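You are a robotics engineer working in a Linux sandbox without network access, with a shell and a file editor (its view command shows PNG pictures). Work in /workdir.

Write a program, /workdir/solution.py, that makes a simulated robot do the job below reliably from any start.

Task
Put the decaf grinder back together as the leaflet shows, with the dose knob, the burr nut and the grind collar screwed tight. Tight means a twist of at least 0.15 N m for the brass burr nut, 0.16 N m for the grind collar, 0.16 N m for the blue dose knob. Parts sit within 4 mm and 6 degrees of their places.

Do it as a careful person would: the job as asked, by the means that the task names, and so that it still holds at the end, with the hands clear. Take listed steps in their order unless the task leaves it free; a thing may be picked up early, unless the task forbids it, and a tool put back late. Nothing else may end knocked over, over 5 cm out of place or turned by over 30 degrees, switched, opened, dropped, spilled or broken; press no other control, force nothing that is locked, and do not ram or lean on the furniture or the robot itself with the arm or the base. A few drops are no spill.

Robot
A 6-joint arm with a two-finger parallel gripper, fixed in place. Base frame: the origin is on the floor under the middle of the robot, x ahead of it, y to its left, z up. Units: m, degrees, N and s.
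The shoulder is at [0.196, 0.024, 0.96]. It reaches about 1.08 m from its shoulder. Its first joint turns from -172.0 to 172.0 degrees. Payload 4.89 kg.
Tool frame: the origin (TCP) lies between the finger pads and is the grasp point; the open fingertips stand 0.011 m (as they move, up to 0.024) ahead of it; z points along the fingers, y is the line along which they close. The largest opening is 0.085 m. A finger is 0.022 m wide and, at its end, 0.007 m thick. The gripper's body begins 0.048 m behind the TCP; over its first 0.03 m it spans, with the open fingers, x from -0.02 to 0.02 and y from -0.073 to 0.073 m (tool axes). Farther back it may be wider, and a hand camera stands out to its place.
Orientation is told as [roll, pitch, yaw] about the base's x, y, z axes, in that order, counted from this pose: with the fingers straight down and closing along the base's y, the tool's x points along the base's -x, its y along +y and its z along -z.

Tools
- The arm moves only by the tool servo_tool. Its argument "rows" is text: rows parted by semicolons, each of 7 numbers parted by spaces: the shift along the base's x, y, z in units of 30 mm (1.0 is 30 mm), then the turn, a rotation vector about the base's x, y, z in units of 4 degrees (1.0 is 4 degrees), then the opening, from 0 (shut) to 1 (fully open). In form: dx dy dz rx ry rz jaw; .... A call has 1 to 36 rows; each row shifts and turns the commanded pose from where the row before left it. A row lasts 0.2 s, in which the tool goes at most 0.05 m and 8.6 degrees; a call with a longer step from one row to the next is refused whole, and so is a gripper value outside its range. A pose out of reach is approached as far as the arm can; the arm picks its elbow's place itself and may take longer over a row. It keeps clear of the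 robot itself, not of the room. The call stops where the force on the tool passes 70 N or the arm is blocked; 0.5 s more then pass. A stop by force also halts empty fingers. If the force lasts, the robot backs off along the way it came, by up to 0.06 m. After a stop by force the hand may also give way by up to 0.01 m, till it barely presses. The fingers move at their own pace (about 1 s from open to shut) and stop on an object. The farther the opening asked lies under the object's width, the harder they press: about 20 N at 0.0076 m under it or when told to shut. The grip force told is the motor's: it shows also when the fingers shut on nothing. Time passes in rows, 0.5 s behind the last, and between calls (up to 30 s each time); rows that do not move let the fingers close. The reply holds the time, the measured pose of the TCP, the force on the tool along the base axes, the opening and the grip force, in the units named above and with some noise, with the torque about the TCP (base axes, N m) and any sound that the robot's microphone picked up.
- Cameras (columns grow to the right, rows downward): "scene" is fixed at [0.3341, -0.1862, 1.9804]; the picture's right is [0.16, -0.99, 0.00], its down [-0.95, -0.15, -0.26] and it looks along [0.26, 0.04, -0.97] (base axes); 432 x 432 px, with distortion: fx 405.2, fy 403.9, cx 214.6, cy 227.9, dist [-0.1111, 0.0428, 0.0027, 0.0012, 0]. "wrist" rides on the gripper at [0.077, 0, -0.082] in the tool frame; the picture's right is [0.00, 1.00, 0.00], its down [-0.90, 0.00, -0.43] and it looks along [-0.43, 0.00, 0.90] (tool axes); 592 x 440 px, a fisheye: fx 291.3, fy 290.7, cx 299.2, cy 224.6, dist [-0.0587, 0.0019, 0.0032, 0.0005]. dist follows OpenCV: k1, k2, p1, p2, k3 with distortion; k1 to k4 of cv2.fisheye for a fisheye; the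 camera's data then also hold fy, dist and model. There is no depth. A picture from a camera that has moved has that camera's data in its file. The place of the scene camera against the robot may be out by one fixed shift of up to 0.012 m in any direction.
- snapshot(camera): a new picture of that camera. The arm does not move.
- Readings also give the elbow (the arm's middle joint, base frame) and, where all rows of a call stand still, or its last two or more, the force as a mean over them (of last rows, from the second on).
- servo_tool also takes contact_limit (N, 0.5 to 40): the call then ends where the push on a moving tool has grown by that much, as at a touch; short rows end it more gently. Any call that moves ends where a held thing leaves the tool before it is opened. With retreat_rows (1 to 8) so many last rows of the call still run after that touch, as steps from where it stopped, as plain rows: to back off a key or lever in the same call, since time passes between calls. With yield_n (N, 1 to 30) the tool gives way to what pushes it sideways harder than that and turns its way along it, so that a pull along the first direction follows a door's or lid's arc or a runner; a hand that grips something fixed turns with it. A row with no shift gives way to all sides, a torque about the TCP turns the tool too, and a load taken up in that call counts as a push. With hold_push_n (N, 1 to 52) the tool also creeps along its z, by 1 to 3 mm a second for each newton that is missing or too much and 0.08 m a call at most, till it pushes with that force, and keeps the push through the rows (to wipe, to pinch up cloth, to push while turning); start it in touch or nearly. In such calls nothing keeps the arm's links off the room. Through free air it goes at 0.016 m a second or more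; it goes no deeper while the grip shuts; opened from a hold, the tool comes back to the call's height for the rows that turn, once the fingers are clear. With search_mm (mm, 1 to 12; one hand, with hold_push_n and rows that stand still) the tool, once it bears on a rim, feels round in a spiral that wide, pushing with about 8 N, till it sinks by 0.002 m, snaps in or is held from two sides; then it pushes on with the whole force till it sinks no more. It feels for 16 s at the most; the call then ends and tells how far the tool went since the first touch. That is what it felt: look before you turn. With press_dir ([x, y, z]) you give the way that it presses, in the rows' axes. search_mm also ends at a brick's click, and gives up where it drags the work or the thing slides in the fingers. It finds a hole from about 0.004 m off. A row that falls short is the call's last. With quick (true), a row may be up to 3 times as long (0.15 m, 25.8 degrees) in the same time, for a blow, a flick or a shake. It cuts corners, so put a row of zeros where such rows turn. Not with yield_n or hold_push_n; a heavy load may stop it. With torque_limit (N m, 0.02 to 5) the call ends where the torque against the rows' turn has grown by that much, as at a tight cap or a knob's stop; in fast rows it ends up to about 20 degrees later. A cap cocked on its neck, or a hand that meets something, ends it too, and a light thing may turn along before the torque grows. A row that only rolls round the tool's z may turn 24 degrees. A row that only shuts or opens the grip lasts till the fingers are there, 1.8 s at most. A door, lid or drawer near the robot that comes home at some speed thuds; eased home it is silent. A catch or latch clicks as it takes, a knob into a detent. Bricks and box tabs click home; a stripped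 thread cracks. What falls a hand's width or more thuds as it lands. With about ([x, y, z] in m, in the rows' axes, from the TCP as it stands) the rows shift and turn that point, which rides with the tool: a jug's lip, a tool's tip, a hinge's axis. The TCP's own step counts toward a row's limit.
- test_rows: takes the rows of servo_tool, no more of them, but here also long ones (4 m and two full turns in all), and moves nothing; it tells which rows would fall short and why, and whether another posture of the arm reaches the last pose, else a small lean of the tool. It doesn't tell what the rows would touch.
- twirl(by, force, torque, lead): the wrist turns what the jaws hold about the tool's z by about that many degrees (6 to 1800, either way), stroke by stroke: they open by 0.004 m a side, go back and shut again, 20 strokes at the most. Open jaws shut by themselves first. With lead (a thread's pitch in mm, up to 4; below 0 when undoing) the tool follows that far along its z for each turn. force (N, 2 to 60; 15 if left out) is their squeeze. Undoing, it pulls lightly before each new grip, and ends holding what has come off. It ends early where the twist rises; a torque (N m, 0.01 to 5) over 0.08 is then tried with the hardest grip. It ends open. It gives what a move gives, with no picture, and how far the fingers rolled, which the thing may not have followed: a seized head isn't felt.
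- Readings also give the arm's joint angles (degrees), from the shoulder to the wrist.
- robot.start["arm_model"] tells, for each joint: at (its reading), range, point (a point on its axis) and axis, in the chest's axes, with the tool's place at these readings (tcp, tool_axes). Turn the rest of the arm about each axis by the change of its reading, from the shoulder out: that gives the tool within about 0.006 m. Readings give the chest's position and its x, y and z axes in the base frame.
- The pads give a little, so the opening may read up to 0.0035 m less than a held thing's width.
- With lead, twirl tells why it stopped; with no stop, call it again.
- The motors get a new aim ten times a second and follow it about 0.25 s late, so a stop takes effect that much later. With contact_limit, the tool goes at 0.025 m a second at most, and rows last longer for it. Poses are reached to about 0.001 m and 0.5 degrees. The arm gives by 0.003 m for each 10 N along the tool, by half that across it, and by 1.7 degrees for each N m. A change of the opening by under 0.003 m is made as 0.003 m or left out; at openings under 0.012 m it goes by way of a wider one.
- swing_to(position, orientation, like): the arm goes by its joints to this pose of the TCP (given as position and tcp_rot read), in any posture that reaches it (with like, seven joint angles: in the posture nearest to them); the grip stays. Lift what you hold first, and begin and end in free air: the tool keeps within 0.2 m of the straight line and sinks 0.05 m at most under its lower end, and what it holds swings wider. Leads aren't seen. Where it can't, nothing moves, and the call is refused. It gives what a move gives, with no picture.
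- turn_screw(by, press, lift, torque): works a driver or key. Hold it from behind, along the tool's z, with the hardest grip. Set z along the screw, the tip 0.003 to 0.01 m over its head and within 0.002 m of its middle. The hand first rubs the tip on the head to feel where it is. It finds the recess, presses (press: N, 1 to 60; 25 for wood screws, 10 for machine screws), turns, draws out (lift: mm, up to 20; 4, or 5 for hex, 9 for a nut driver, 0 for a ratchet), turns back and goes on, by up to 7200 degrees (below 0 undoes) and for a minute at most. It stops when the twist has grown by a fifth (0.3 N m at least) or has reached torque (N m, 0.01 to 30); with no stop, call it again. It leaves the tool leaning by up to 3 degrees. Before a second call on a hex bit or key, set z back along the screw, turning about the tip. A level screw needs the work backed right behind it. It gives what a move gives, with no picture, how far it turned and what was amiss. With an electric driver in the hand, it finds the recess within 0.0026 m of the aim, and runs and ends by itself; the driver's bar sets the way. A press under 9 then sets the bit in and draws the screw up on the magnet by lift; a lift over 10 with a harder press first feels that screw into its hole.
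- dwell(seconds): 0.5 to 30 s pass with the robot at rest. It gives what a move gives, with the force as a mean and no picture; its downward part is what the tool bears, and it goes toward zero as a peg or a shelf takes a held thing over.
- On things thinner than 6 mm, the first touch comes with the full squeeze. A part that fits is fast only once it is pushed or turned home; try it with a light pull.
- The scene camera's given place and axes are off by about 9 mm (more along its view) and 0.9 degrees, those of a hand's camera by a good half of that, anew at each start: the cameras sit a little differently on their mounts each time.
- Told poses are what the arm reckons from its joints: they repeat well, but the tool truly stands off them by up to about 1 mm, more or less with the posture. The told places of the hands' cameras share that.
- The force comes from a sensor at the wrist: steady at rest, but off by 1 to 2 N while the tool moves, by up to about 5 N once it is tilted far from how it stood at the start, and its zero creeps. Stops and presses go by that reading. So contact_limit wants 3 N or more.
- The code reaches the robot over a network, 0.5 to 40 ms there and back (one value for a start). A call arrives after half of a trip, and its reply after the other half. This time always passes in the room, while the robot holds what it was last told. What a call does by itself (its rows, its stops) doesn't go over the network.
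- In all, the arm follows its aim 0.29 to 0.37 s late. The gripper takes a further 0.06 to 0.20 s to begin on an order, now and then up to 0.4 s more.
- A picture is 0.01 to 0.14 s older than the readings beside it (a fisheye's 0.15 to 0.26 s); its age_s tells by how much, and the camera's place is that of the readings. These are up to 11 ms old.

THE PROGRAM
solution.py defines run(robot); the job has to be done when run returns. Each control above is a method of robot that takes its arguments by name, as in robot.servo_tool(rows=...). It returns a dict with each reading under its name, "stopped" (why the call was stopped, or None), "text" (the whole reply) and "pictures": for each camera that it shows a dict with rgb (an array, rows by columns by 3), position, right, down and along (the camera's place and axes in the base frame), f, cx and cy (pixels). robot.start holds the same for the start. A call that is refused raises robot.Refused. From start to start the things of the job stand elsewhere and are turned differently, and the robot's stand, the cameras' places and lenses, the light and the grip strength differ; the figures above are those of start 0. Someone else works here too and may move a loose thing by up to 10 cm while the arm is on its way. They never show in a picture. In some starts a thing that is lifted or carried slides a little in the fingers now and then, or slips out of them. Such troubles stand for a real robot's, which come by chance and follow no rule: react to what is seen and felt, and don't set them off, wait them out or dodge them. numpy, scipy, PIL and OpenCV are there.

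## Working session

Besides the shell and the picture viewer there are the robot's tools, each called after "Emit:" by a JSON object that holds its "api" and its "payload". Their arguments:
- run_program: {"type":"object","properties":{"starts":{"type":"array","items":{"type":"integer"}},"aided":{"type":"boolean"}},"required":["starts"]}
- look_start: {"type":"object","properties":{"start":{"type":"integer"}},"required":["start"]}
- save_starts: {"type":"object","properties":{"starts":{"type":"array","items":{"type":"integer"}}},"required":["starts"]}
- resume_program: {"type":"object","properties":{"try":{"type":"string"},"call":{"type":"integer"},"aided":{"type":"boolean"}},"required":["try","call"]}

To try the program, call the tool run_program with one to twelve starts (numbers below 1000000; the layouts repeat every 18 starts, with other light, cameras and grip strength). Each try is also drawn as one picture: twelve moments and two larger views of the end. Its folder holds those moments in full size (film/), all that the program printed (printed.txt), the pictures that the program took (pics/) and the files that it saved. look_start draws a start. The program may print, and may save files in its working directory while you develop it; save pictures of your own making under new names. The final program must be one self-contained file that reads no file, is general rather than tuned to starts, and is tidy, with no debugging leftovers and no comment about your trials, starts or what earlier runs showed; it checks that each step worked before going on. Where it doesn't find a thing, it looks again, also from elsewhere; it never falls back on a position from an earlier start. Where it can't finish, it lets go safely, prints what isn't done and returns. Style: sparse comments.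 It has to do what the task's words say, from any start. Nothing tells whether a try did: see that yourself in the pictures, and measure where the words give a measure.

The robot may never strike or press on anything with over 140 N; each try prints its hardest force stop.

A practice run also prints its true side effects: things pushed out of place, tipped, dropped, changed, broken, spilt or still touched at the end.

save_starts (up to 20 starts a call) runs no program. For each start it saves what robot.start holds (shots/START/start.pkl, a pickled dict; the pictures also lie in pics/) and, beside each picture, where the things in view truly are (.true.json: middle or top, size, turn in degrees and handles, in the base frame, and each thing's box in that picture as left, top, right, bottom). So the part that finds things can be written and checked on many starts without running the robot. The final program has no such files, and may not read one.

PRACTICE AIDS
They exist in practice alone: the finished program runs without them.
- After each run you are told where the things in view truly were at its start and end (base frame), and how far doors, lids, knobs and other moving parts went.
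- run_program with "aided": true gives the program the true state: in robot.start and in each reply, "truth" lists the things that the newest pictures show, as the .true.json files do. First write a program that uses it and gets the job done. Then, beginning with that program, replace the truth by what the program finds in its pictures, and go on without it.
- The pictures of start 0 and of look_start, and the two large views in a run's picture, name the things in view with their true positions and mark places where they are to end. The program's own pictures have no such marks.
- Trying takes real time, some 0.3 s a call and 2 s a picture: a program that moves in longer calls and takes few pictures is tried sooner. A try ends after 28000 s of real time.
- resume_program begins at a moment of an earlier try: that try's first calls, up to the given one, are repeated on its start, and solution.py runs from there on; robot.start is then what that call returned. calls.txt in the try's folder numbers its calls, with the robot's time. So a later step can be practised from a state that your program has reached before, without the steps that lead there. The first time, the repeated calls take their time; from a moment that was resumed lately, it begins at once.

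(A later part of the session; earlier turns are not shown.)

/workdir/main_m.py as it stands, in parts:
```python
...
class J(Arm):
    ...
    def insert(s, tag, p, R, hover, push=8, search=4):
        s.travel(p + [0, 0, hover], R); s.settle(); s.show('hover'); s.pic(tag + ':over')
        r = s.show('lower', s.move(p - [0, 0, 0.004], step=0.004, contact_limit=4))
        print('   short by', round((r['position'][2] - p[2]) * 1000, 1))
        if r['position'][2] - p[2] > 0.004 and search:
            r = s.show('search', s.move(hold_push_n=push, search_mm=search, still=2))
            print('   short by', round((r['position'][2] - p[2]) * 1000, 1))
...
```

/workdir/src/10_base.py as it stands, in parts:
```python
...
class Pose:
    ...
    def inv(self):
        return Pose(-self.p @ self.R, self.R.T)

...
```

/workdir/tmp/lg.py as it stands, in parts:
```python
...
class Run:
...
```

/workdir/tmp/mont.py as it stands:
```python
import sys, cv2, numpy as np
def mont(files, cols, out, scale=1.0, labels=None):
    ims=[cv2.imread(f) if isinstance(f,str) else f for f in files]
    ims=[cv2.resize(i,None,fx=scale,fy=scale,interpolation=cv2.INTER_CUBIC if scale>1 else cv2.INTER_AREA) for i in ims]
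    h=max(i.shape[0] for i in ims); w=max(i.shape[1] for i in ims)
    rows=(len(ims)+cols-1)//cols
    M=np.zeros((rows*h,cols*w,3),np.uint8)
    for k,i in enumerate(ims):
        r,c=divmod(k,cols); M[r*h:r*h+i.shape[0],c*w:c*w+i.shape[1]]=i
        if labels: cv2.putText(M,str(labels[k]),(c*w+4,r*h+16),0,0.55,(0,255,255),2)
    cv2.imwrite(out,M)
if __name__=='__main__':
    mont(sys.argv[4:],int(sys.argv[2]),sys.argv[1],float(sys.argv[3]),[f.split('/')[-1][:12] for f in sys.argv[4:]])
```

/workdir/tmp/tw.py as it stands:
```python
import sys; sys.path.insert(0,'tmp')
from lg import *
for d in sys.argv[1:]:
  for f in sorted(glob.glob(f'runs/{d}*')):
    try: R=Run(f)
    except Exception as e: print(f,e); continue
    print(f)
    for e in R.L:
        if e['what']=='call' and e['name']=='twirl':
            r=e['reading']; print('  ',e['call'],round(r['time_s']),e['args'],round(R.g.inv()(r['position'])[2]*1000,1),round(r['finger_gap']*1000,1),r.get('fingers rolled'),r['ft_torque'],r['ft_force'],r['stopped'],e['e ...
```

```bash
cd /workdir && python3 tmp/tw.py 018_start82 018_start83 018_start85 018_start84 | cut -c1-330; for s in 76 80 82 83 85; do echo == $s; head -30 runs/018_start$s/printed.txt | cut -c1-200; done
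```

```text
runs/018_start82
   113 273 {'by': 1800, 'force': 20, 'torque': 0.24, 'lead': 1.25} 167.1 37.5 1050.0 [0.0, 0.0, 0.03] [-0.1, 0.1, 0.7] None ['fingers rolled: 1050.0', 'strokes: 7'] {'strokes': 7}
   114 337 {'by': 1510.0, 'force': 20, 'torque': 0.24, 'lead': 1.25} 164.8 37.5 900.0 [-0.04, 0.07, 0.02] [0.4, 0.3, 0.2] None ['fingers rolled: 900.0', 'strokes: 6'] {'strokes': 6}
   115 374 {'by': 610.0, 'force': 40, 'torque': 0.24, 'lead': 1.25} 163.9 36.7 200.0 [-0.03, 0.09, 0.02] [0.4, 0.1, 0.5] the twist at the wrist rose to the torque asked for ['fingers rolled: 200.0', 'strokes: 4', 'stopped: the twist at the wrist rose to the torque asked for'] {'strokes': 4}
   238 629 {'by': 1800, 'force': 20, 'torque': 0.24, 'lead': 1.25} 231.7 0.0 150.0 [-0.03, 0.15, 0.03] [0.9, 0.3, 1.5] the grip shut on nothing ['fingers rolled: 150.0', 'strokes: 2', 'stopped: the grip shut on nothing'] {'strokes': 2}
   239 632 {'by': 1800, 'force': 20, 'torque': 0.24, 'lead': 1.25} 231.7 0.0 0.0 [-0.04, 0.16, 0.03] [1.1, 0.4, 1.4] the jaws are shut, and hold nothing ['fingers rolled: 0.0', 'strokes: 0', 'stopped: the jaws are shut, and hold nothing'] {'strokes': 0}
   240 634 {'by': 1800, 'force': 20, 'torque': 0.24, 'lead': 1.25} 231.7 0.0 0.0 [-0.05, 0.12, 0.02] [0.9, 0.4, 1.3] the jaws are shut, and hold nothing ['fingers rolled: 0.0', 'strokes: 0', 'stopped: the jaws are shut, and hold nothing'] {'strokes': 0}
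   241 636 {'by': 1800, 'force': 20, 'torque': 0.22, 'lead': 1.25} 231.7 0.0 0.0 [-0.01, 0.13, 0.02] [0.9, 0.1, 1.3] the jaws are shut, and hold nothing ['fingers rolled: 0.0', 'strokes: 0', 'stopped: the jaws are shut, and hold nothing'] {'strokes': 0}
   242 638 {'by': 1800, 'force': 20, 'torque': 0.2, 'lead': 1.25} 231.7 0.0 0.0 [-0.01, 0.14, 0.02] [1.0, 0.1, 1.3] the jaws are shut, and hold nothing ['fingers rolled: 0.0', 'strokes: 0', 'stopped: the jaws are shut, and hold nothing'] {'strokes': 0}
   243 640 {'by': 1800, 'force': 20, 'torque': 0.2, 'lead': 1.25} 231.7 0.0 0.0 [0.0, 0.14, 0.03] [1.0, 0.0, 1.3] the jaws are shut, and hold nothing ['fingers rolled: 0.0', 'strokes: 0', 'stopped: the jaws are shut, and hold nothing'] {'strokes': 0}
   244 643 {'by': 1800, 'force': 20, 'torque': 0.19, 'lead': 1.25} 231.7 0.0 0.0 [-0.01, 0.14, 0.02] [0.9, 0.1, 1.2] the jaws are shut, and hold nothing ['fingers rolled: 0.0', 'strokes: 0', 'stopped: the jaws are shut, and hold nothing'] {'strokes': 0}
   245 645 {'by': 1800, 'force': 20, 'torque': 0.18, 'lead': 1.25} 231.7 0.0 0.0 [-0.02, 0.18, 0.02] [1.2, 0.2, 1.4] the jaws are shut, and hold nothing ['fingers rolled: 0.0', 'strokes: 0', 'stopped: the jaws are shut, and hold nothing'] {'strokes': 0}
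   246 647 {'by': 1800, 'force': 20, 'torque': 0.17, 'lead': 1.25} 231.7 0.0 0.0 [-0.04, 0.14, 0.02] [1.0, 0.2, 1.4] the jaws are shut, and hold nothing ['fingers rolled: 0.0', 'strokes: 0', 'stopped: the jaws are shut, and hold nothing'] {'strokes': 0}
   247 649 {'by': -690.0, 'force': 40, 'lead': -1.25} 231.7 0.0 0.0 [-0.03, 0.13, 0.02] [0.9, 0.3, 1.4] the jaws are shut, and hold nothing ['fingers rolled: 0.0', 'strokes: 0', 'stopped: the jaws are shut, and hold nothing'] {'strokes': 0}
   343 892 {'by': 1800, 'force': 20, 'torque': 0.24, 'lead': 1.25} 227.8 31.6 1050.0 [-0.02, 0.11, 0.02] [0.7, 0.1, 0.4] None ['fingers rolled: 1050.0', 'strokes: 7'] {'strokes': 7}
   344 954 {'by': 1510.0, 'force': 20, 'torque': 0.24, 'lead': 1.25} 224.5 31.6 900.0 [-0.02, 0.1, 0.02] [0.7, 0.2, 0.6] None ['fingers rolled: 900.0', 'strokes: 6'] {'strokes': 6}
   345 1017 {'by': 610.0, 'force': 40, 'torque': 0.24, 'lead': 1.25} 224.0 32.1 421.0 [-0.01, 0.17, 0.02] [1.1, 0.1, 0.4] the twist at the wrist rose to the torque asked for ['fingers rolled: 421.0', 'strokes: 7', 'stopped: the twist at the wrist rose to the torque asked for'] {'strokes': 7}
   513 1389 {'by': 1480.0, 'force': 20, 'torque': 0.24, 'lead': 2.2} 241.8 69.9 1050.0 [0.04, 0.12, 0.0] [0.8, -0.3, 0.7] None ['fingers rolled: 1050.0', 'strokes: 7'] {'strokes': 7}
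   514 1412 {'by': 430.0, 'force': 40, 'torque': 0.24, 'lead': 2.2} 241.7 69.9 18.0 [0.06, 0.14, 0.0] [0.9, -0.5, 1.0] the twist at the wrist rose to the torque asked for ['fingers rolled: 18.0', 'strokes: 2', 'stopped: the twist at the wrist rose to the torque asked for'] {'strokes': 2}
runs/018_start83
   96 217 {'by': 1800, 'force': 20, 'torque': 0.24, 'lead': 1.25} 172.6 0.0 160.0 [-0.02, 0.1, -0.01] [0.7, 0.0, 0.7] the grip shut on nothing ['fingers rolled: 160.0', 'strokes: 2', 'stopped: the grip shut on nothing'] {'strokes': 2}
   97 219 {'by': 1800, 'force': 20, 'torque': 0.24, 'lead': 1.25} 172.6 0.0 0.0 [-0.06, 0.07, 0.0] [0.5, 0.3, 0.6] the jaws are shut, and hold nothing ['fingers rolled: 0.0', 'strokes: 0', 'stopped: the jaws are shut, and hold nothing'] {'strokes': 0}
   98 222 {'by': 1800, 'force': 20, 'torque': 0.24, 'lead': 1.25} 172.6 0.0 0.0 [-0.04, 0.08, 0.0] [0.6, 0.1, 0.7] the jaws are shut, and hold nothing ['fingers rolled: 0.0', 'strokes: 0', 'stopped: the jaws are shut, and hold nothing'] {'strokes': 0}
   99 224 {'by': 1800, 'force': 20, 'torque': 0.22, 'lead': 1.25} 172.6 0.0 0.0 [-0.05, 0.11, -0.01] [0.7, 0.2, 0.5] the jaws are shut, and hold nothing ['fingers rolled: 0.0', 'strokes: 0', 'stopped: the jaws are shut, and hold nothing'] {'strokes': 0}
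   100 226 {'by': 1800, 'force': 20, 'torque': 0.2, 'lead': 1.25} 172.6 0.0 0.0 [-0.06, 0.13, -0.01] [0.9, 0.2, 0.7] the jaws are shut, and hold nothing ['fingers rolled: 0.0', 'strokes: 0', 'stopped: the jaws are shut, and hold nothing'] {'strokes': 0}
   101 228 {'by': 1800, 'force': 20, 'torque': 0.2, 'lead': 1.25} 172.6 0.0 0.0 [-0.06, 0.11, -0.01] [0.8, 0.3, 0.6] the jaws are shut, and hold nothing ['fingers rolled: 0.0', 'strokes: 0', 'stopped: the jaws are shut, and hold nothing'] {'strokes': 0}
   102 230 {'by': 1800, 'force': 20, 'torque': 0.19, 'lead': 1.25} 172.6 0.0 0.0 [-0.07, 0.11, -0.01] [0.8, 0.4, 0.8] the jaws are shut, and hold nothing ['fingers rolled: 0.0', 'strokes: 0', 'stopped: the jaws are shut, and hold nothing'] {'strokes': 0}
   103 233 {'by': 1800, 'force': 20, 'torque': 0.18, 'lead': 1.25} 172.6 0.0 0.0 [-0.07, 0.07, -0.01] [0.5, 0.4, 0.8] the jaws are shut, and hold nothing ['fingers rolled: 0.0', 'strokes: 0', 'stopped: the jaws are shut, and hold nothing'] {'strokes': 0}
   104 235 {'by': 1800, 'force': 20, 'torque': 0.17, 'lead': 1.25} 172.6 0.0 0.0 [-0.03, 0.1, 0.0] [0.8, 0.0, 0.6] the jaws are shut, and hold nothing ['fingers rolled: 0.0', 'strokes: 0', 'stopped: the jaws are shut, and hold nothing'] {'strokes': 0}
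   105 237 {'by': -700.0, 'force': 40, 'lead': -1.25} 172.6 0.0 0.0 [-0.05, 0.08, -0.01] [0.6, 0.2, 0.8] the jaws are shut, and hold nothing ['fingers rolled: 0.0', 'strokes: 0', 'stopped: the jaws are shut, and hold nothing'] {'strokes': 0}
   140 351 {'by': 1800, 'force': 20, 'torque': 0.24, 'lead': 1.25} 168.2 37.5 1060.0 [0.02, 0.03, 0.02] [0.3, -0.2, 0.4] None ['fingers rolled: 1060.0', 'strokes: 7'] {'strokes': 7}
   141 416 {'by': 1500.0, 'force': 20, 'torque': 0.24, 'lead': 1.25} 165.1 37.5 900.0 [-0.01, 0.1, 0.01] [0.8, -0.1, 0.6] None ['fingers rolled: 900.0', 'strokes: 6'] {'strokes': 6}
   142 454 {'by': 600.0, 'force': 40, 'torque': 0.24, 'lead': 1.25} 164.8 36.5 199.0 [-0.03, 0.13, -0.01] [1.0, 0.2, 0.4] the twist at the wrist rose to the torque asked for ['fingers rolled: 199.0', 'strokes: 4', 'stopped: the twist at the wrist rose to the torque asked for'] {'strokes': 4}
   220 644 {'by': 1800, 'force': 20, 'torque': 0.24, 'lead': 1.25} 227.9 31.5 1040.0 [-0.05, 0.11, 0.02] [1.1, 0.2, 0.5] None ['fingers rolled: 1040.0', 'strokes: 7'] {'strokes': 7}
   221 707 {'by': 1520.0, 'force': 20, 'torque': 0.24, 'lead': 1.25} 226.3 31.5 900.0 [0.0, 0.06, 0.01] [0.7, 0.0, 0.8] None ['fingers rolled: 900.0', 'strokes: 6'] {'strokes': 6}
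   222 772 {'by': 620.0, 'force': 40, 'torque': 0.24, 'lead': 1.25} 224.7 31.5 479.0 [-0.04, 0.15, -0.01] [1.2, 0.2, 0.6] the twist at the wrist rose to the torque asked for ['fingers rolled: 479.0', 'strokes: 7', 'stopped: the twist at the wrist rose to the torque asked for'] {'strokes': 7}
   319 1014 {'by': 1480.0, 'force': 20, 'torque': 0.24, 'lead': 2.2} 241.4 70.5 1060.0 [-0.03, 0.17, -0.02] [1.4, 0.0, 0.4] None ['fingers rolled: 1060.0', 'strokes: 7'] {'strokes': 7}
   320 1037 {'by': 420.0, 'force': 40, 'torque': 0.24, 'lead': 2.2} 241.6 70.0 5.0 [-0.04, 0.16, -0.02] [1.2, 0.2, 0.6] the twist at the wrist rose to the torque asked for ['fingers rolled: 5.0', 'strokes: 2', 'stopped: the twist at the wrist rose to the torque asked for'] {'strokes': 2}
runs/018_start85
   118 290 {'by': 1800, 'force': 20, 'torque': 0.24, 'lead': 1.25} 169.2 37.3 1050.0 [-0.01, 0.04, -0.03] [0.1, 0.2, 0.0] None ['fingers rolled: 1050.0', 'strokes: 7'] {'strokes': 7}
   119 355 {'by': 1510.0, 'force': 20, 'torque': 0.24, 'lead': 1.25} 168.0 37.3 900.0 [0.04, 0.02, -0.01] [-0.1, -0.1, 0.0] None ['fingers rolled: 900.0', 'strokes: 6'] {'strokes': 6}
   122 395 {'by': 610.0, 'force': 40, 'torque': 0.24, 'lead': 1.25} 165.3 36.3 200.0 [-0.01, -0.01, 0.01] [-0.1, 0.3, 0.2] the twist at the wrist rose to the torque asked for ['fingers rolled: 200.0', 'strokes: 4', 'stopped: the twist at the wrist rose to the torque asked for'] {'strokes': 4}
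   200 543 {'by': 1800, 'force': 20, 'torque': 0.24, 'lead': 1.25} 233.0 0.0 150.0 [-0.06, 0.06, -0.01] [0.3, 0.4, 0.2] the grip shut on nothing ['fingers rolled: 150.0', 'strokes: 2', 'stopped: the grip shut on nothing'] {'strokes': 2}
   203 549 {'by': 1800, 'force': 20, 'torque': 0.24, 'lead': 1.25} 232.3 0.0 0.0 [-0.02, 0.04, -0.05] [0.2, 0.2, -0.5] the jaws are shut, and hold nothing ['fingers rolled: 0.0', 'strokes: 0', 'stopped: the jaws are shut, and hold nothing'] {'strokes': 0}
   204 551 {'by': 1800, 'force': 20, 'torque': 0.24, 'lead': 1.25} 232.3 0.0 0.0 [-0.04, 0.11, -0.05] [0.6, 0.3, 0.1] the jaws are shut, and hold nothing ['fingers rolled: 0.0', 'strokes: 0', 'stopped: the jaws are shut, and hold nothing'] {'strokes': 0}
   205 553 {'by': 1800, 'force': 20, 'torque': 0.22, 'lead': 1.25} 232.3 0.0 0.0 [-0.03, 0.08, -0.04] [0.4, 0.3, 0.0] the jaws are shut, and hold nothing ['fingers rolled: 0.0', 'strokes: 0', 'stopped: the jaws are shut, and hold nothing'] {'strokes': 0}
   206 555 {'by': 1800, 'force': 20, 'torque': 0.2, 'lead': 1.25} 232.3 0.0 0.0 [-0.04, 0.06, -0.04] [0.3, 0.3, -0.1] the jaws are shut, and hold nothing ['fingers rolled: 0.0', 'strokes: 0', 'stopped: the jaws are shut, and hold nothing'] {'strokes': 0}
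   207 557 {'by': 1800, 'force': 20, 'torque': 0.2, 'lead': 1.25} 232.3 0.0 0.0 [0.0, 0.06, -0.04] [0.3, 0.1, -0.2] the jaws are shut, and hold nothing ['fingers rolled: 0.0', 'strokes: 0', 'stopped: the jaws are shut, and hold nothing'] {'strokes': 0}
   208 560 {'by': 1800, 'force': 20, 'torque': 0.19, 'lead': 1.25} 232.3 0.0 0.0 [-0.01, 0.08, -0.04] [0.4, 0.1, -0.2] the jaws are shut, and hold nothing ['fingers rolled: 0.0', 'strokes: 0', 'stopped: the jaws are shut, and hold nothing'] {'strokes': 0}
   209 562 {'by': 1800, 'force': 20, 'torque': 0.18, 'lead': 1.25} 232.3 0.0 0.0 [-0.04, 0.08, -0.04] [0.4, 0.3, -0.1] the jaws are shut, and hold nothing ['fingers rolled: 0.0', 'strokes: 0', 'stopped: the jaws are shut, and hold nothing'] {'strokes': 0}
   210 564 {'by': 1800, 'force': 20, 'torque': 0.17, 'lead': 1.25} 232.3 0.0 0.0 [-0.02, 0.08, -0.03] [0.5, 0.2, -0.3] the jaws are shut, and hold nothing ['fingers rolled: 0.0', 'strokes: 0', 'stopped: the jaws are shut, and hold nothing'] {'strokes': 0}
   211 566 {'by': -690.0, 'force': 40, 'lead': -1.25} 232.3 0.0 0.0 [0.03, 0.06, -0.04] [0.3, -0.1, -0.3] the jaws are shut, and hold nothing ['fingers rolled: 0.0', 'strokes: 0', 'stopped: the jaws are shut, and hold nothing'] {'strokes': 0}
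   321 806 {'by': 1800, 'force': 20, 'torque': 0.24, 'lead': 1.25} 227.8 31.7 1050.0 [0.05, -0.06, -0.02] [-0.4, -0.3, 0.3] None ['fingers rolled: 1050.0', 'strokes: 7'] {'strokes': 7}
   322 870 {'by': 1510.0, 'force': 20, 'torque': 0.24, 'lead': 1.25} 225.6 31.7 900.0 [0.01, -0.01, 0.01] [-0.2, 0.1, 0.2] None ['fingers rolled: 900.0', 'strokes: 6'] {'strokes': 6}
   323 930 {'by': 610.0, 'force': 40, 'torque': 0.24, 'lead': 1.25} 224.7 31.7 362.0 [0.01, 0.0, -0.02] [-0.2, -0.1, -0.3] the twist at the wrist rose to the torque asked for ['fingers rolled: 362.0', 'strokes: 7', 'stopped: the twist at the wrist rose to the torque asked for'] {'strokes': 7}
   422 1162 {'by': 1480.0, 'force': 20, 'torque': 0.24, 'lead': 2.2} 239.6 70.0 1050.0 [-0.05, 0.08, -0.01] [0.4, 0.2, -0.1] None ['fingers rolled: 1050.0', 'strokes: 7'] {'strokes': 7}
   423 1185 {'by': 430.0, 'force': 40, 'torque': 0.24, 'lead': 2.2} 239.7 70.0 18.0 [-0.05, 0.03, 0.01] [0.2, 0.2, 0.0] the twist at the wrist rose to the torque asked for ['fingers rolled: 18.0', 'strokes: 2', 'stopped: the twist at the wrist rose to the torque asked for'] {'strokes': 2}
runs/018_start84
   112 262 {'by': 1800, 'force': 20, 'torque': 0.24, 'lead': 1.25} 168.9 37.5 1050.0 [-0.05, 0.03, -0.02] [0.1, 0.3, 0.0] None ['fingers rolled: 1050.0', 'strokes: 7'] {'strokes': 7}
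   113 324 {'by': 1510.0, 'force': 20, 'torque': 0.24, 'lead': 1.25} 167.1 37.5 900.0 [-0.04, 0.06, -0.02] [0.3, 0.3, 0.2] None ['fingers rolled: 900.0', 'strokes: 6'] {'strokes': 6}
   114 359 {'by': 610.0, 'force': 40, 'torque': 0.24, 'lead': 1.25} 167.1 36.7 204.0 [-0.09, 0.02, -0.01] [0.2, 0.7, -0.4] the twist at the wrist rose to the torque asked for ['fingers rolled: 204.0', 'strokes: 4', 'stopped: the twist at the wrist rose to the torque asked for'] {'strokes': 4}
   192 534 {'by': 1800, 'force': 20, 'torque': 0.24, 'lead': 1.25} 228.3 31.9 1050.0 [-0.03, 0.04, -0.02] [0.3, 0.3, 0.0] None ['fingers rolled: 1050.0', 'strokes: 7'] {'strokes': 7}
   193 594 {'by': 1510.0, 'force': 20, 'torque': 0.24, 'lead': 1.25} 226.6 31.9 900.0 [-0.08, 0.01, -0.02] [0.1, 0.7, -0.1] None ['fingers rolled: 900.0', 'strokes: 6'] {'strokes': 6}
   196 650 {'by': 610.0, 'force': 40, 'torque': 0.24, 'lead': 1.25} 224.4 31.9 610.0 [-0.01, 0.05, -0.01] [0.3, 0.3, 0.0] None ['fingers rolled: 610.0', 'strokes: 5'] {'strokes': 5}
   197 684 {'by': 400, 'force': 40, 'torque': 0.22, 'lead': 0.1} 224.2 31.6 400.0 [0.02, 0.05, -0.03] [0.3, 0.1, -0.3] None ['fingers rolled: 400.0', 'strokes: 4'] {'strokes': 4}
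   198 746 {'by': 400, 'force': 40, 'torque': 0.2, 'lead': 0.1} 223.9 31.6 348.0 [0.02, 0.04, -0.03] [0.3, 0.1, -0.3] None ['fingers rolled: 348.0', 'strokes: 7'] {'strokes': 7}
   199 814 {'by': 400, 'force': 40, 'torque': 0.2, 'lead': 0.1} 223.2 31.9 387.0 [0.08, 0.06, -0.02] [0.3, -0.3, -0.3] the twist at the wrist rose to the torque asked for ['fingers rolled: 387.0', 'strokes: 8', 'stopped: the twist at the wrist rose to the torque asked for'] {'strokes': 8}
   296 1038 {'by': 1480.0, 'force': 20, 'torque': 0.24, 'lead': 2.2} 242.0 70.8 1030.0 [0.04, 0.02, -0.02] [0.0, -0.1, -0.2] None ['fingers rolled: 1030.0', 'strokes: 7'] {'strokes': 7}
   297 1062 {'by': 450.0, 'force': 40, 'torque': 0.24, 'lead': 2.2} 241.7 70.8 39.0 [0.13, -0.02, -0.01] [-0.2, -0.7, -0.1] the twist at the wrist rose to the torque asked for ['fingers rolled: 39.0', 'strokes: 2', 'stopped: the twist at the wrist rose to the torque asked for'] {'strokes': 2}
== 76
star: it is not where it was
hopper: it does not lie as it did
hopper: it does not lie as it did
hopper: it does not lie as it did
The grinder is assembled.
time 1161.2 calls 387 cpu 80
== 80
hopper lid: it is not where it was
hopper lid: it cannot be gripped where it seems to be
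Stopped: the hopper lid was not found. Not done: hopper lid.
time 1241.4 calls 428 cpu 200
== 82
ring: it does not go down on its seat
ring: it slipped out of the fingers
nut: it does not take on its thread
nut: the fingers missed it
nut: it slipped out of the fingers
spring 1: it is not where it was
The grinder is assembled.
time 1586.5 calls 606 cpu 158
== 83
knob: it does not take on its thread
The grinder is assembled.
time 1164.0 calls 392 cpu 72
== 85
nut: it does not take on its thread
nut: the fingers missed it
nut: the fingers missed it
nut: the fingers missed it
nut: the fingers met something on their way
hopper lid: it is not where it was
The grinder is assembled.
time 1388.2 calls 526 cpu 119
```

```bash
cd /workdir; python3 tmp/lg.py 018_start82 222 238 | cut -c1-250; echo; python3 tmp/lg.py 018_start83 80 96 | cut -c1-250; echo; python3 tmp/lg.py 018_start85 184 200 | cut -c1-250
```

```text
222 585.4 servo 15 {} [-52, 314, 150] [0, 0, 15] [0.6, 0.0, 1.0] [-0.01, 0.09, 0.03] 30.0  
     ('sight', 'nut') {'score': 0.87, 'newest': 0.87, 'pose': [-105.3, 299.4, 0.1], 'old': [-104.8, 299.4, -0.3], 'up': False}
     ('stray', 'spring 1') {'score': 0.97}
224 587.8 servo 6 {} [-106, 299, 55] [0, 0, 15] [0.7, 0.2, 0.9] [-0.02, 0.12, 0.02] 34.0  
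     ('sight', 'nut') {'score': 0.82, 'newest': 0.82, 'pose': [-105.4, 299.5, -0.0], 'old': [-105.3, 299.4, 0.1], 'up': False}
226 590.1 servo 7 {'contact_limit': 5} [-106, 299, 27] [0, 0, 15] [0.7, 0.2, 1.0] [-0.03, 0.11, 0.04] 34.0  
227 591.6 servo 1 {} [-106, 299, 27] [0, 0, 15] [0.7, 0.2, 1.1] [-0.05, 0.09, 0.03] 20.8  
     ('gripped', 'nut') {'pose': [-105.0, 299.3, -0.1], 'tool': [-105.5, 299.1, 27.3]}
229 599.8 servo 36 {} [-1, 0, 248] [0, 0, -15] [0.4, 0.4, 0.9] [-0.06, 0.07, 0.03] 20.8  
     ('hover', 'nut') {'pose': [0.2, -0.4, 220.9], 'old': [0.2, -0.4, 220.8]}
231 601.0 servo 2 {} [-1, 0, 248] [0, 0, -15] [0.5, 0.5, 0.8] [-0.08, 0.1, 0.03] 20.8  
232 602.2 servo 2 {} [0, 1, 249] [0, 0, -15] [0.6, 0.3, 0.4] [-0.04, 0.08, 0.03] 20.8  
233 603.3 servo 2 {} [-1, 0, 248] [0, 0, -15] [0.9, 0.3, 0.4] [-0.04, 0.13, 0.03] 20.8  
234 604.4 servo 2 {} [0, 1, 248] [0, 0, -15] [0.9, 0.3, 0.4] [-0.05, 0.13, 0.01] 20.8  
235 605.6 servo 2 {} [-1, 0, 248] [0, 0, -15] [0.6, 0.2, 0.1] [-0.03, 0.11, 0.02] 20.8  
236 606.7 servo 2 {} [0, 1, 248] [0, 0, -15] [0.8, 0.2, 0.4] [-0.04, 0.12, 0.03] 20.8  
237 608.4 servo 5 {'contact_limit': 4} [0, 0, 231] [0, 0, -15] [1.6, -0.1, -3.5] [-0.11, 0.08, 0.03] 20.8 stopped in row 5: the force on the tool changed by as much a 
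     ('lowered', 'nut') {'height': np.float64(-0.0), 'pose': [0.0, -0.3, 203.4]}
238 629.4 twirl 1 {'by': 1800, 'force': 20, 'torque': 0.24, 'lead': 1.25} [-2, 1, 232] [0, 0, 15] [0.9, 0.3, 1.5] [-0.03, 0.15, 0.03] 0.0 the grip shut on nothing ['fingers rolled: 150.0', 'strokes: 2', 'stopped: the grip shut on nothing']
     ('twirled', 'nut') {'rolled': 150.0, 'why': 'the grip shut on nothing', 'pose': [-1.4, 1.1, 204.5]}

     ('sight', 'knob') {'score': 0.86, 'newest': 0.86, 'pose': [110.9, 334.5, -0.0], 'old': [110.9, 334.7, -0.1], 'up': False}
     ('stray', 'nut') {'score': 0.86}
81 169.8 servo 12 {} [111, 335, 55] [0, 0, 30] [0.2, -0.7, 1.3] [0.09, 0.02, 0.02] 39.5  
     ('sight', 'knob') {'score': 0.82, 'newest': 0.82, 'pose': [111.0, 334.1, -0.1], 'old': [110.9, 334.5, -0.0], 'up': False}
83 172.0 servo 7 {'contact_limit': 5} [111, 334, 26] [0, 0, 30] [0.2, -0.2, 0.4] [0.02, 0.03, 0.04] 39.5  
84 173.4 servo 1 {} [111, 334, 26] [0, 0, 30] [0.1, -0.3, 0.3] [0.04, 0.02, 0.04] 24.5  
     ('gripped', 'knob') {'pose': [111.2, 335.0, -0.1], 'tool': [110.6, 334.6, 26.5]}
86 181.6 servo 36 {} [-131, 160, 81] [0, 0, 4] [0.7, -0.1, 0.1] [0.0, 0.1, 0.01] 24.5  
87 186.3 servo 20 {} [-122, 0, 188] [0, 0, 0] [0.1, 0.1, 0.3] [-0.02, 0.03, 0.01] 24.5  
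     ('hover', 'knob') {'pose': [-121.3, -0.4, 160.7], 'old': [-121.3, -0.4, 160.5]}
89 187.6 servo 2 {} [-121, 0, 188] [0, 0, 0] [0.2, -0.2, 0.0] [0.01, 0.03, 0.01] 24.5  
90 188.7 servo 2 {} [-121, 0, 187] [0, 0, 0] [0.5, 0.3, -0.1] [-0.05, 0.08, 0.02] 24.5  
91 189.8 servo 2 {} [-121, 0, 187] [0, 0, 0] [0.7, 0.0, -0.1] [-0.03, 0.1, 0.02] 24.5  
92 190.9 servo 2 {} [-120, 0, 187] [1, 0, 0] [0.1, 0.1, 0.2] [-0.03, 0.02, 0.02] 24.5  
93 192.1 servo 2 {} [-121, 0, 188] [0, 0, 0] [0.1, 0.1, 0.0] [-0.03, 0.01, 0.01] 24.5  
94 193.2 servo 2 {} [-121, 0, 187] [0, 0, 0] [0.4, 0.4, -0.1] [-0.06, 0.05, 0.02] 24.5  
95 194.8 servo 5 {'contact_limit': 4} [-120, 0, 171] [0, 0, 0] [0.6, 0.1, -0.8] [0.08, -0.06, 0.01] 24.5 stopped in row 5: the force on the tool changed by as much a 
     ('lowered', 'knob') {'height': np.float64(-0.0), 'pose': [-119.4, 0.3, 144.4]}
96 217.1 twirl 1 {'by': 1800, 'force': 20, 'torque': 0.24, 'lead': 1.25} [-121, 0, 173] [0, 0, 20] [0.7, 0.0, 0.7] [-0.02, 0.1, -0.01] 0.0 the grip shut on nothing ['fingers rolled: 160.0', 'strokes: 2', 'stopped: the grip shut on nothing']
     ('twirled', 'knob') {'rolled': 160.0, 'why': 'the grip shut on nothing', 'pose': [-120.0, 0.3, 146.2]}

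184 500.3 servo 6 {} [-36, 191, 55] [0, 0, 0] [0.3, -0.2, 0.0] [0.06, 0.08, -0.01] 34.0  
     ('sight', 'nut') {'score': 0.75, 'newest': 0.75, 'pose': [-35.0, 191.7, 0.1], 'old': [-35.7, 191.6, 0.1], 'up': False}
186 501.5 servo 2 {} [-34, 192, 55] [0, 0, 0] [0.3, -0.2, -0.3] [0.05, 0.06, -0.01] 34.0  
187 502.6 servo 2 {} [-35, 191, 54] [0, 0, 0] [0.2, 0.0, -0.1] [0.01, 0.07, -0.02] 34.0  
188 503.7 servo 2 {} [-35, 192, 55] [0, 0, 0] [-0.4, -0.1, -0.1] [0.03, -0.04, 0.01] 34.0  
189 505.8 servo 7 {'contact_limit': 5} [-36, 192, 27] [0, 0, 0] [0.1, 0.4, 0.0] [-0.08, 0.05, 0.0] 34.0  
190 507.5 servo 1 {} [-36, 192, 27] [0, 0, 0] [0.2, 0.4, 0.2] [-0.06, 0.06, 0.0] 20.8  
     ('gripped', 'nut') {'pose': [-34.6, 191.8, 0.1], 'tool': [-35.5, 192.0, 27.4]}
192 514.4 servo 30 {} [0, 0, 248] [0, 0, -15] [0.2, 0.4, 0.0] [-0.04, 0.07, -0.01] 20.8  
     ('hover', 'nut') {'pose': [0.5, -0.4, 220.9], 'old': [0.5, -0.4, 220.9]}
194 515.6 servo 2 {} [0, 0, 248] [0, 0, -15] [0.1, 0.3, 0.1] [-0.04, 0.05, 0.01] 20.8  
195 516.7 servo 2 {} [-1, 0, 248] [0, 0, -14] [0.1, 0.3, -0.3] [-0.03, 0.04, 0.01] 20.8  
196 517.8 servo 2 {} [-1, 1, 248] [0, 0, -14] [0.4, 0.2, -0.4] [-0.02, 0.08, -0.01] 20.8  
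197 518.9 servo 2 {} [0, 0, 249] [0, 0, -15] [0.0, 0.0, -0.4] [0.01, 0.01, -0.02] 20.8  
198 520.0 servo 2 {} [-1, 0, 248] [0, 0, -15] [0.4, -0.1, -0.6] [0.02, 0.09, -0.03] 20.8  
199 521.7 servo 5 {'contact_limit': 4} [-1, 0, 230] [0, 0, -15] [0.9, 0.0, -3.8] [-0.06, 0.01, 0.02] 20.5 stopped in row 5: the force on the tool changed by as much a 
     ('lowered', 'nut') {'height': np.float64(-0.0), 'pose': [0.2, -0.4, 203.2]}
200 543.2 twirl 1 {'by': 1800, 'force': 20, 'torque': 0.24, 'lead': 1.25} [-1, 1, 233] [0, 0, 15] [0.3, 0.4, 0.2] [-0.06, 0.06, -0.01] 0.0 the grip shut on nothing ['fingers rolled: 150.0', 'strokes: 2', 'stopped: the grip shut on nothing']
     ('twirled', 'nut') {'rolled': 150.0, 'why': 'the grip shut on nothing', 'pose': [-0.6, 0.9, 205.7]}
```

```bash
cd /workdir && cat > tmp/lw.py <<'E'
import sys; sys.path.insert(0,'tmp')
from lg import *
for d in sys.argv[1:]:
  for f in sorted(glob.glob(f'runs/{d}*')):
    try: R=Run(f)
    except Exception as e: continue
    out=[]
    for e in R.notes:
        w,v=e['words'],e['values']
        if w[0] in('lowered','searched') and w[1] in('knob','nut','collar'): 
            p=R.g.inv()(v['pose'][0])*1000
            out.append(f"{w[0][0]}:{w[1]} {v['height']*1000:.1f}({p[0]+(120 if w[1]=='knob' else 0):.1f},{p[1]:.1f})")
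        if w[0]=='twirled' and 'shut on nothing' in v['why']: out.append('LOST')
    print(f[5:],' '.join(out))
E
python3 tmp/lw.py 013 015 018
```

```text
013_start38 l:knob -0.1(0.1,0.2) l:nut -0.5(0.3,0.1) l:collar 0.1(-0.0,0.0)
013_start41 l:knob 0.0(0.1,0.2) l:nut 0.5(0.4,0.1) l:collar 0.0(-0.3,0.3)
013_start43 l:knob -0.3(0.9,0.3) l:nut -0.4(0.7,0.1) l:collar -0.1(0.2,0.4)
013_start49 l:knob -0.1(0.2,0.3) l:nut 0.3(0.1,0.2)
013_start51 l:knob -0.1(-0.4,0.2) l:nut 0.3(0.1,0.1) l:collar 0.3(-0.8,0.6)
013_start52 l:knob 0.2(0.2,0.2) l:nut 0.0(0.2,0.0)
013_start55 l:knob 0.1(0.3,0.3) l:nut 0.2(0.4,0.5) l:collar 0.1(0.0,0.5)
013_start62 l:knob 0.0(0.3,-0.3) l:nut -0.0(0.3,-0.3) l:collar 0.2(0.1,-0.2)
015_start64 l:knob -0.0(0.9,0.2) l:nut 0.1(0.5,0.1) l:collar 0.1(0.3,0.1)
015_start65 l:knob 0.5(-0.1,-0.3) l:nut 0.5(-0.3,-0.2) l:collar -0.0(-0.2,-0.2)
015_start66 l:knob -0.2(1.0,-0.1) l:nut -0.1(0.7,-0.8) l:collar -0.3(0.0,-0.5)
015_start67 l:knob -0.4(0.1,-0.6) l:nut -0.4(0.0,-0.4) l:collar 0.0(0.0,-0.3)
015_start68 l:knob 0.1(0.1,0.3) l:nut 0.2(0.2,0.2) l:collar -0.1(0.0,0.4)
015_start69 l:knob -0.2(0.4,0.4) l:nut 0.0(0.1,0.2) l:collar 0.3(-0.5,0.4)
015_start70 l:knob -0.1(0.5,0.0) l:nut 0.3(0.6,0.3) l:collar 0.0(0.1,0.2)
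015_start71 l:knob 1.9(0.2,0.0) s:knob -0.3(-0.1,0.4) l:nut 0.1(0.3,0.4) l:collar -0.3(-0.1,0.6)
015_start72 l:knob 0.5(0.0,-0.0) l:nut 1.2(-0.0,0.1) l:collar -0.1(-0.2,0.2)
015_start73 l:knob -0.3(0.4,-0.1) l:nut 0.2(0.3,-0.1) l:collar -0.2(0.1,-0.1)
015_start75 l:knob -0.3(0.7,0.0) l:nut -0.1(-0.2,-0.0) l:collar 5.0(-0.1,0.3) s:collar 4.9(-0.3,0.3)
015_start78 l:knob -0.5(-0.0,0.5) l:nut 0.0(0.2,0.1) l:collar -0.1(-0.1,-0.3)
018_start74 l:knob -0.2(0.2,0.2) l:nut 0.2(0.2,0.2) l:collar -0.0(-0.3,0.3)
018_start76 l:knob -0.1(0.2,0.5) l:nut 0.2(-0.1,0.5) l:collar -0.2(0.2,0.6)
018_start77 l:knob 0.0(0.1,-0.1) l:nut 0.4(-0.0,0.0) l:collar -0.0(-0.1,0.3)
018_start79 l:knob -0.4(-0.3,-0.1) l:nut -0.1(-0.4,-0.1) l:collar 0.3(-0.5,-0.2)
018_start80 l:knob -0.4(0.6,-0.1) l:nut -0.1(0.4,-0.2) l:collar -0.0(0.4,0.3)
018_start81 l:knob -0.3(0.6,-0.6) l:nut -0.3(0.5,-0.3) l:collar -0.1(0.4,-0.3)
018_start82 l:knob -0.3(0.3,-0.0) l:nut -0.1(0.0,-0.3) LOST l:nut -0.1(-0.2,-0.2) l:collar -0.4(0.3,-0.0)
018_start83 l:knob -0.1(0.6,0.3) LOST l:knob -0.1(0.3,0.9) l:nut 0.0(0.6,0.0) l:collar 0.2(0.0,0.1)
018_start84 l:knob 0.1(0.2,0.1) l:nut 0.5(0.5,0.1) l:collar 0.8(0.1,0.6)
018_start85 l:knob -0.4(0.8,-0.0) l:nut -0.3(0.2,-0.4) LOST l:nut -0.5(0.2,-0.5) l:collar -0.0(-0.0,-0.3)
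018_start86 l:knob -0.4(1.0,0.2) l:nut 0.2(0.7,-0.1) l:collar 0.0(0.2,-0.2)
018_start87 l:knob -0.0(0.2,0.0) l:nut 0.3(0.2,0.3) l:collar 0.3(0.4,0.6)
```

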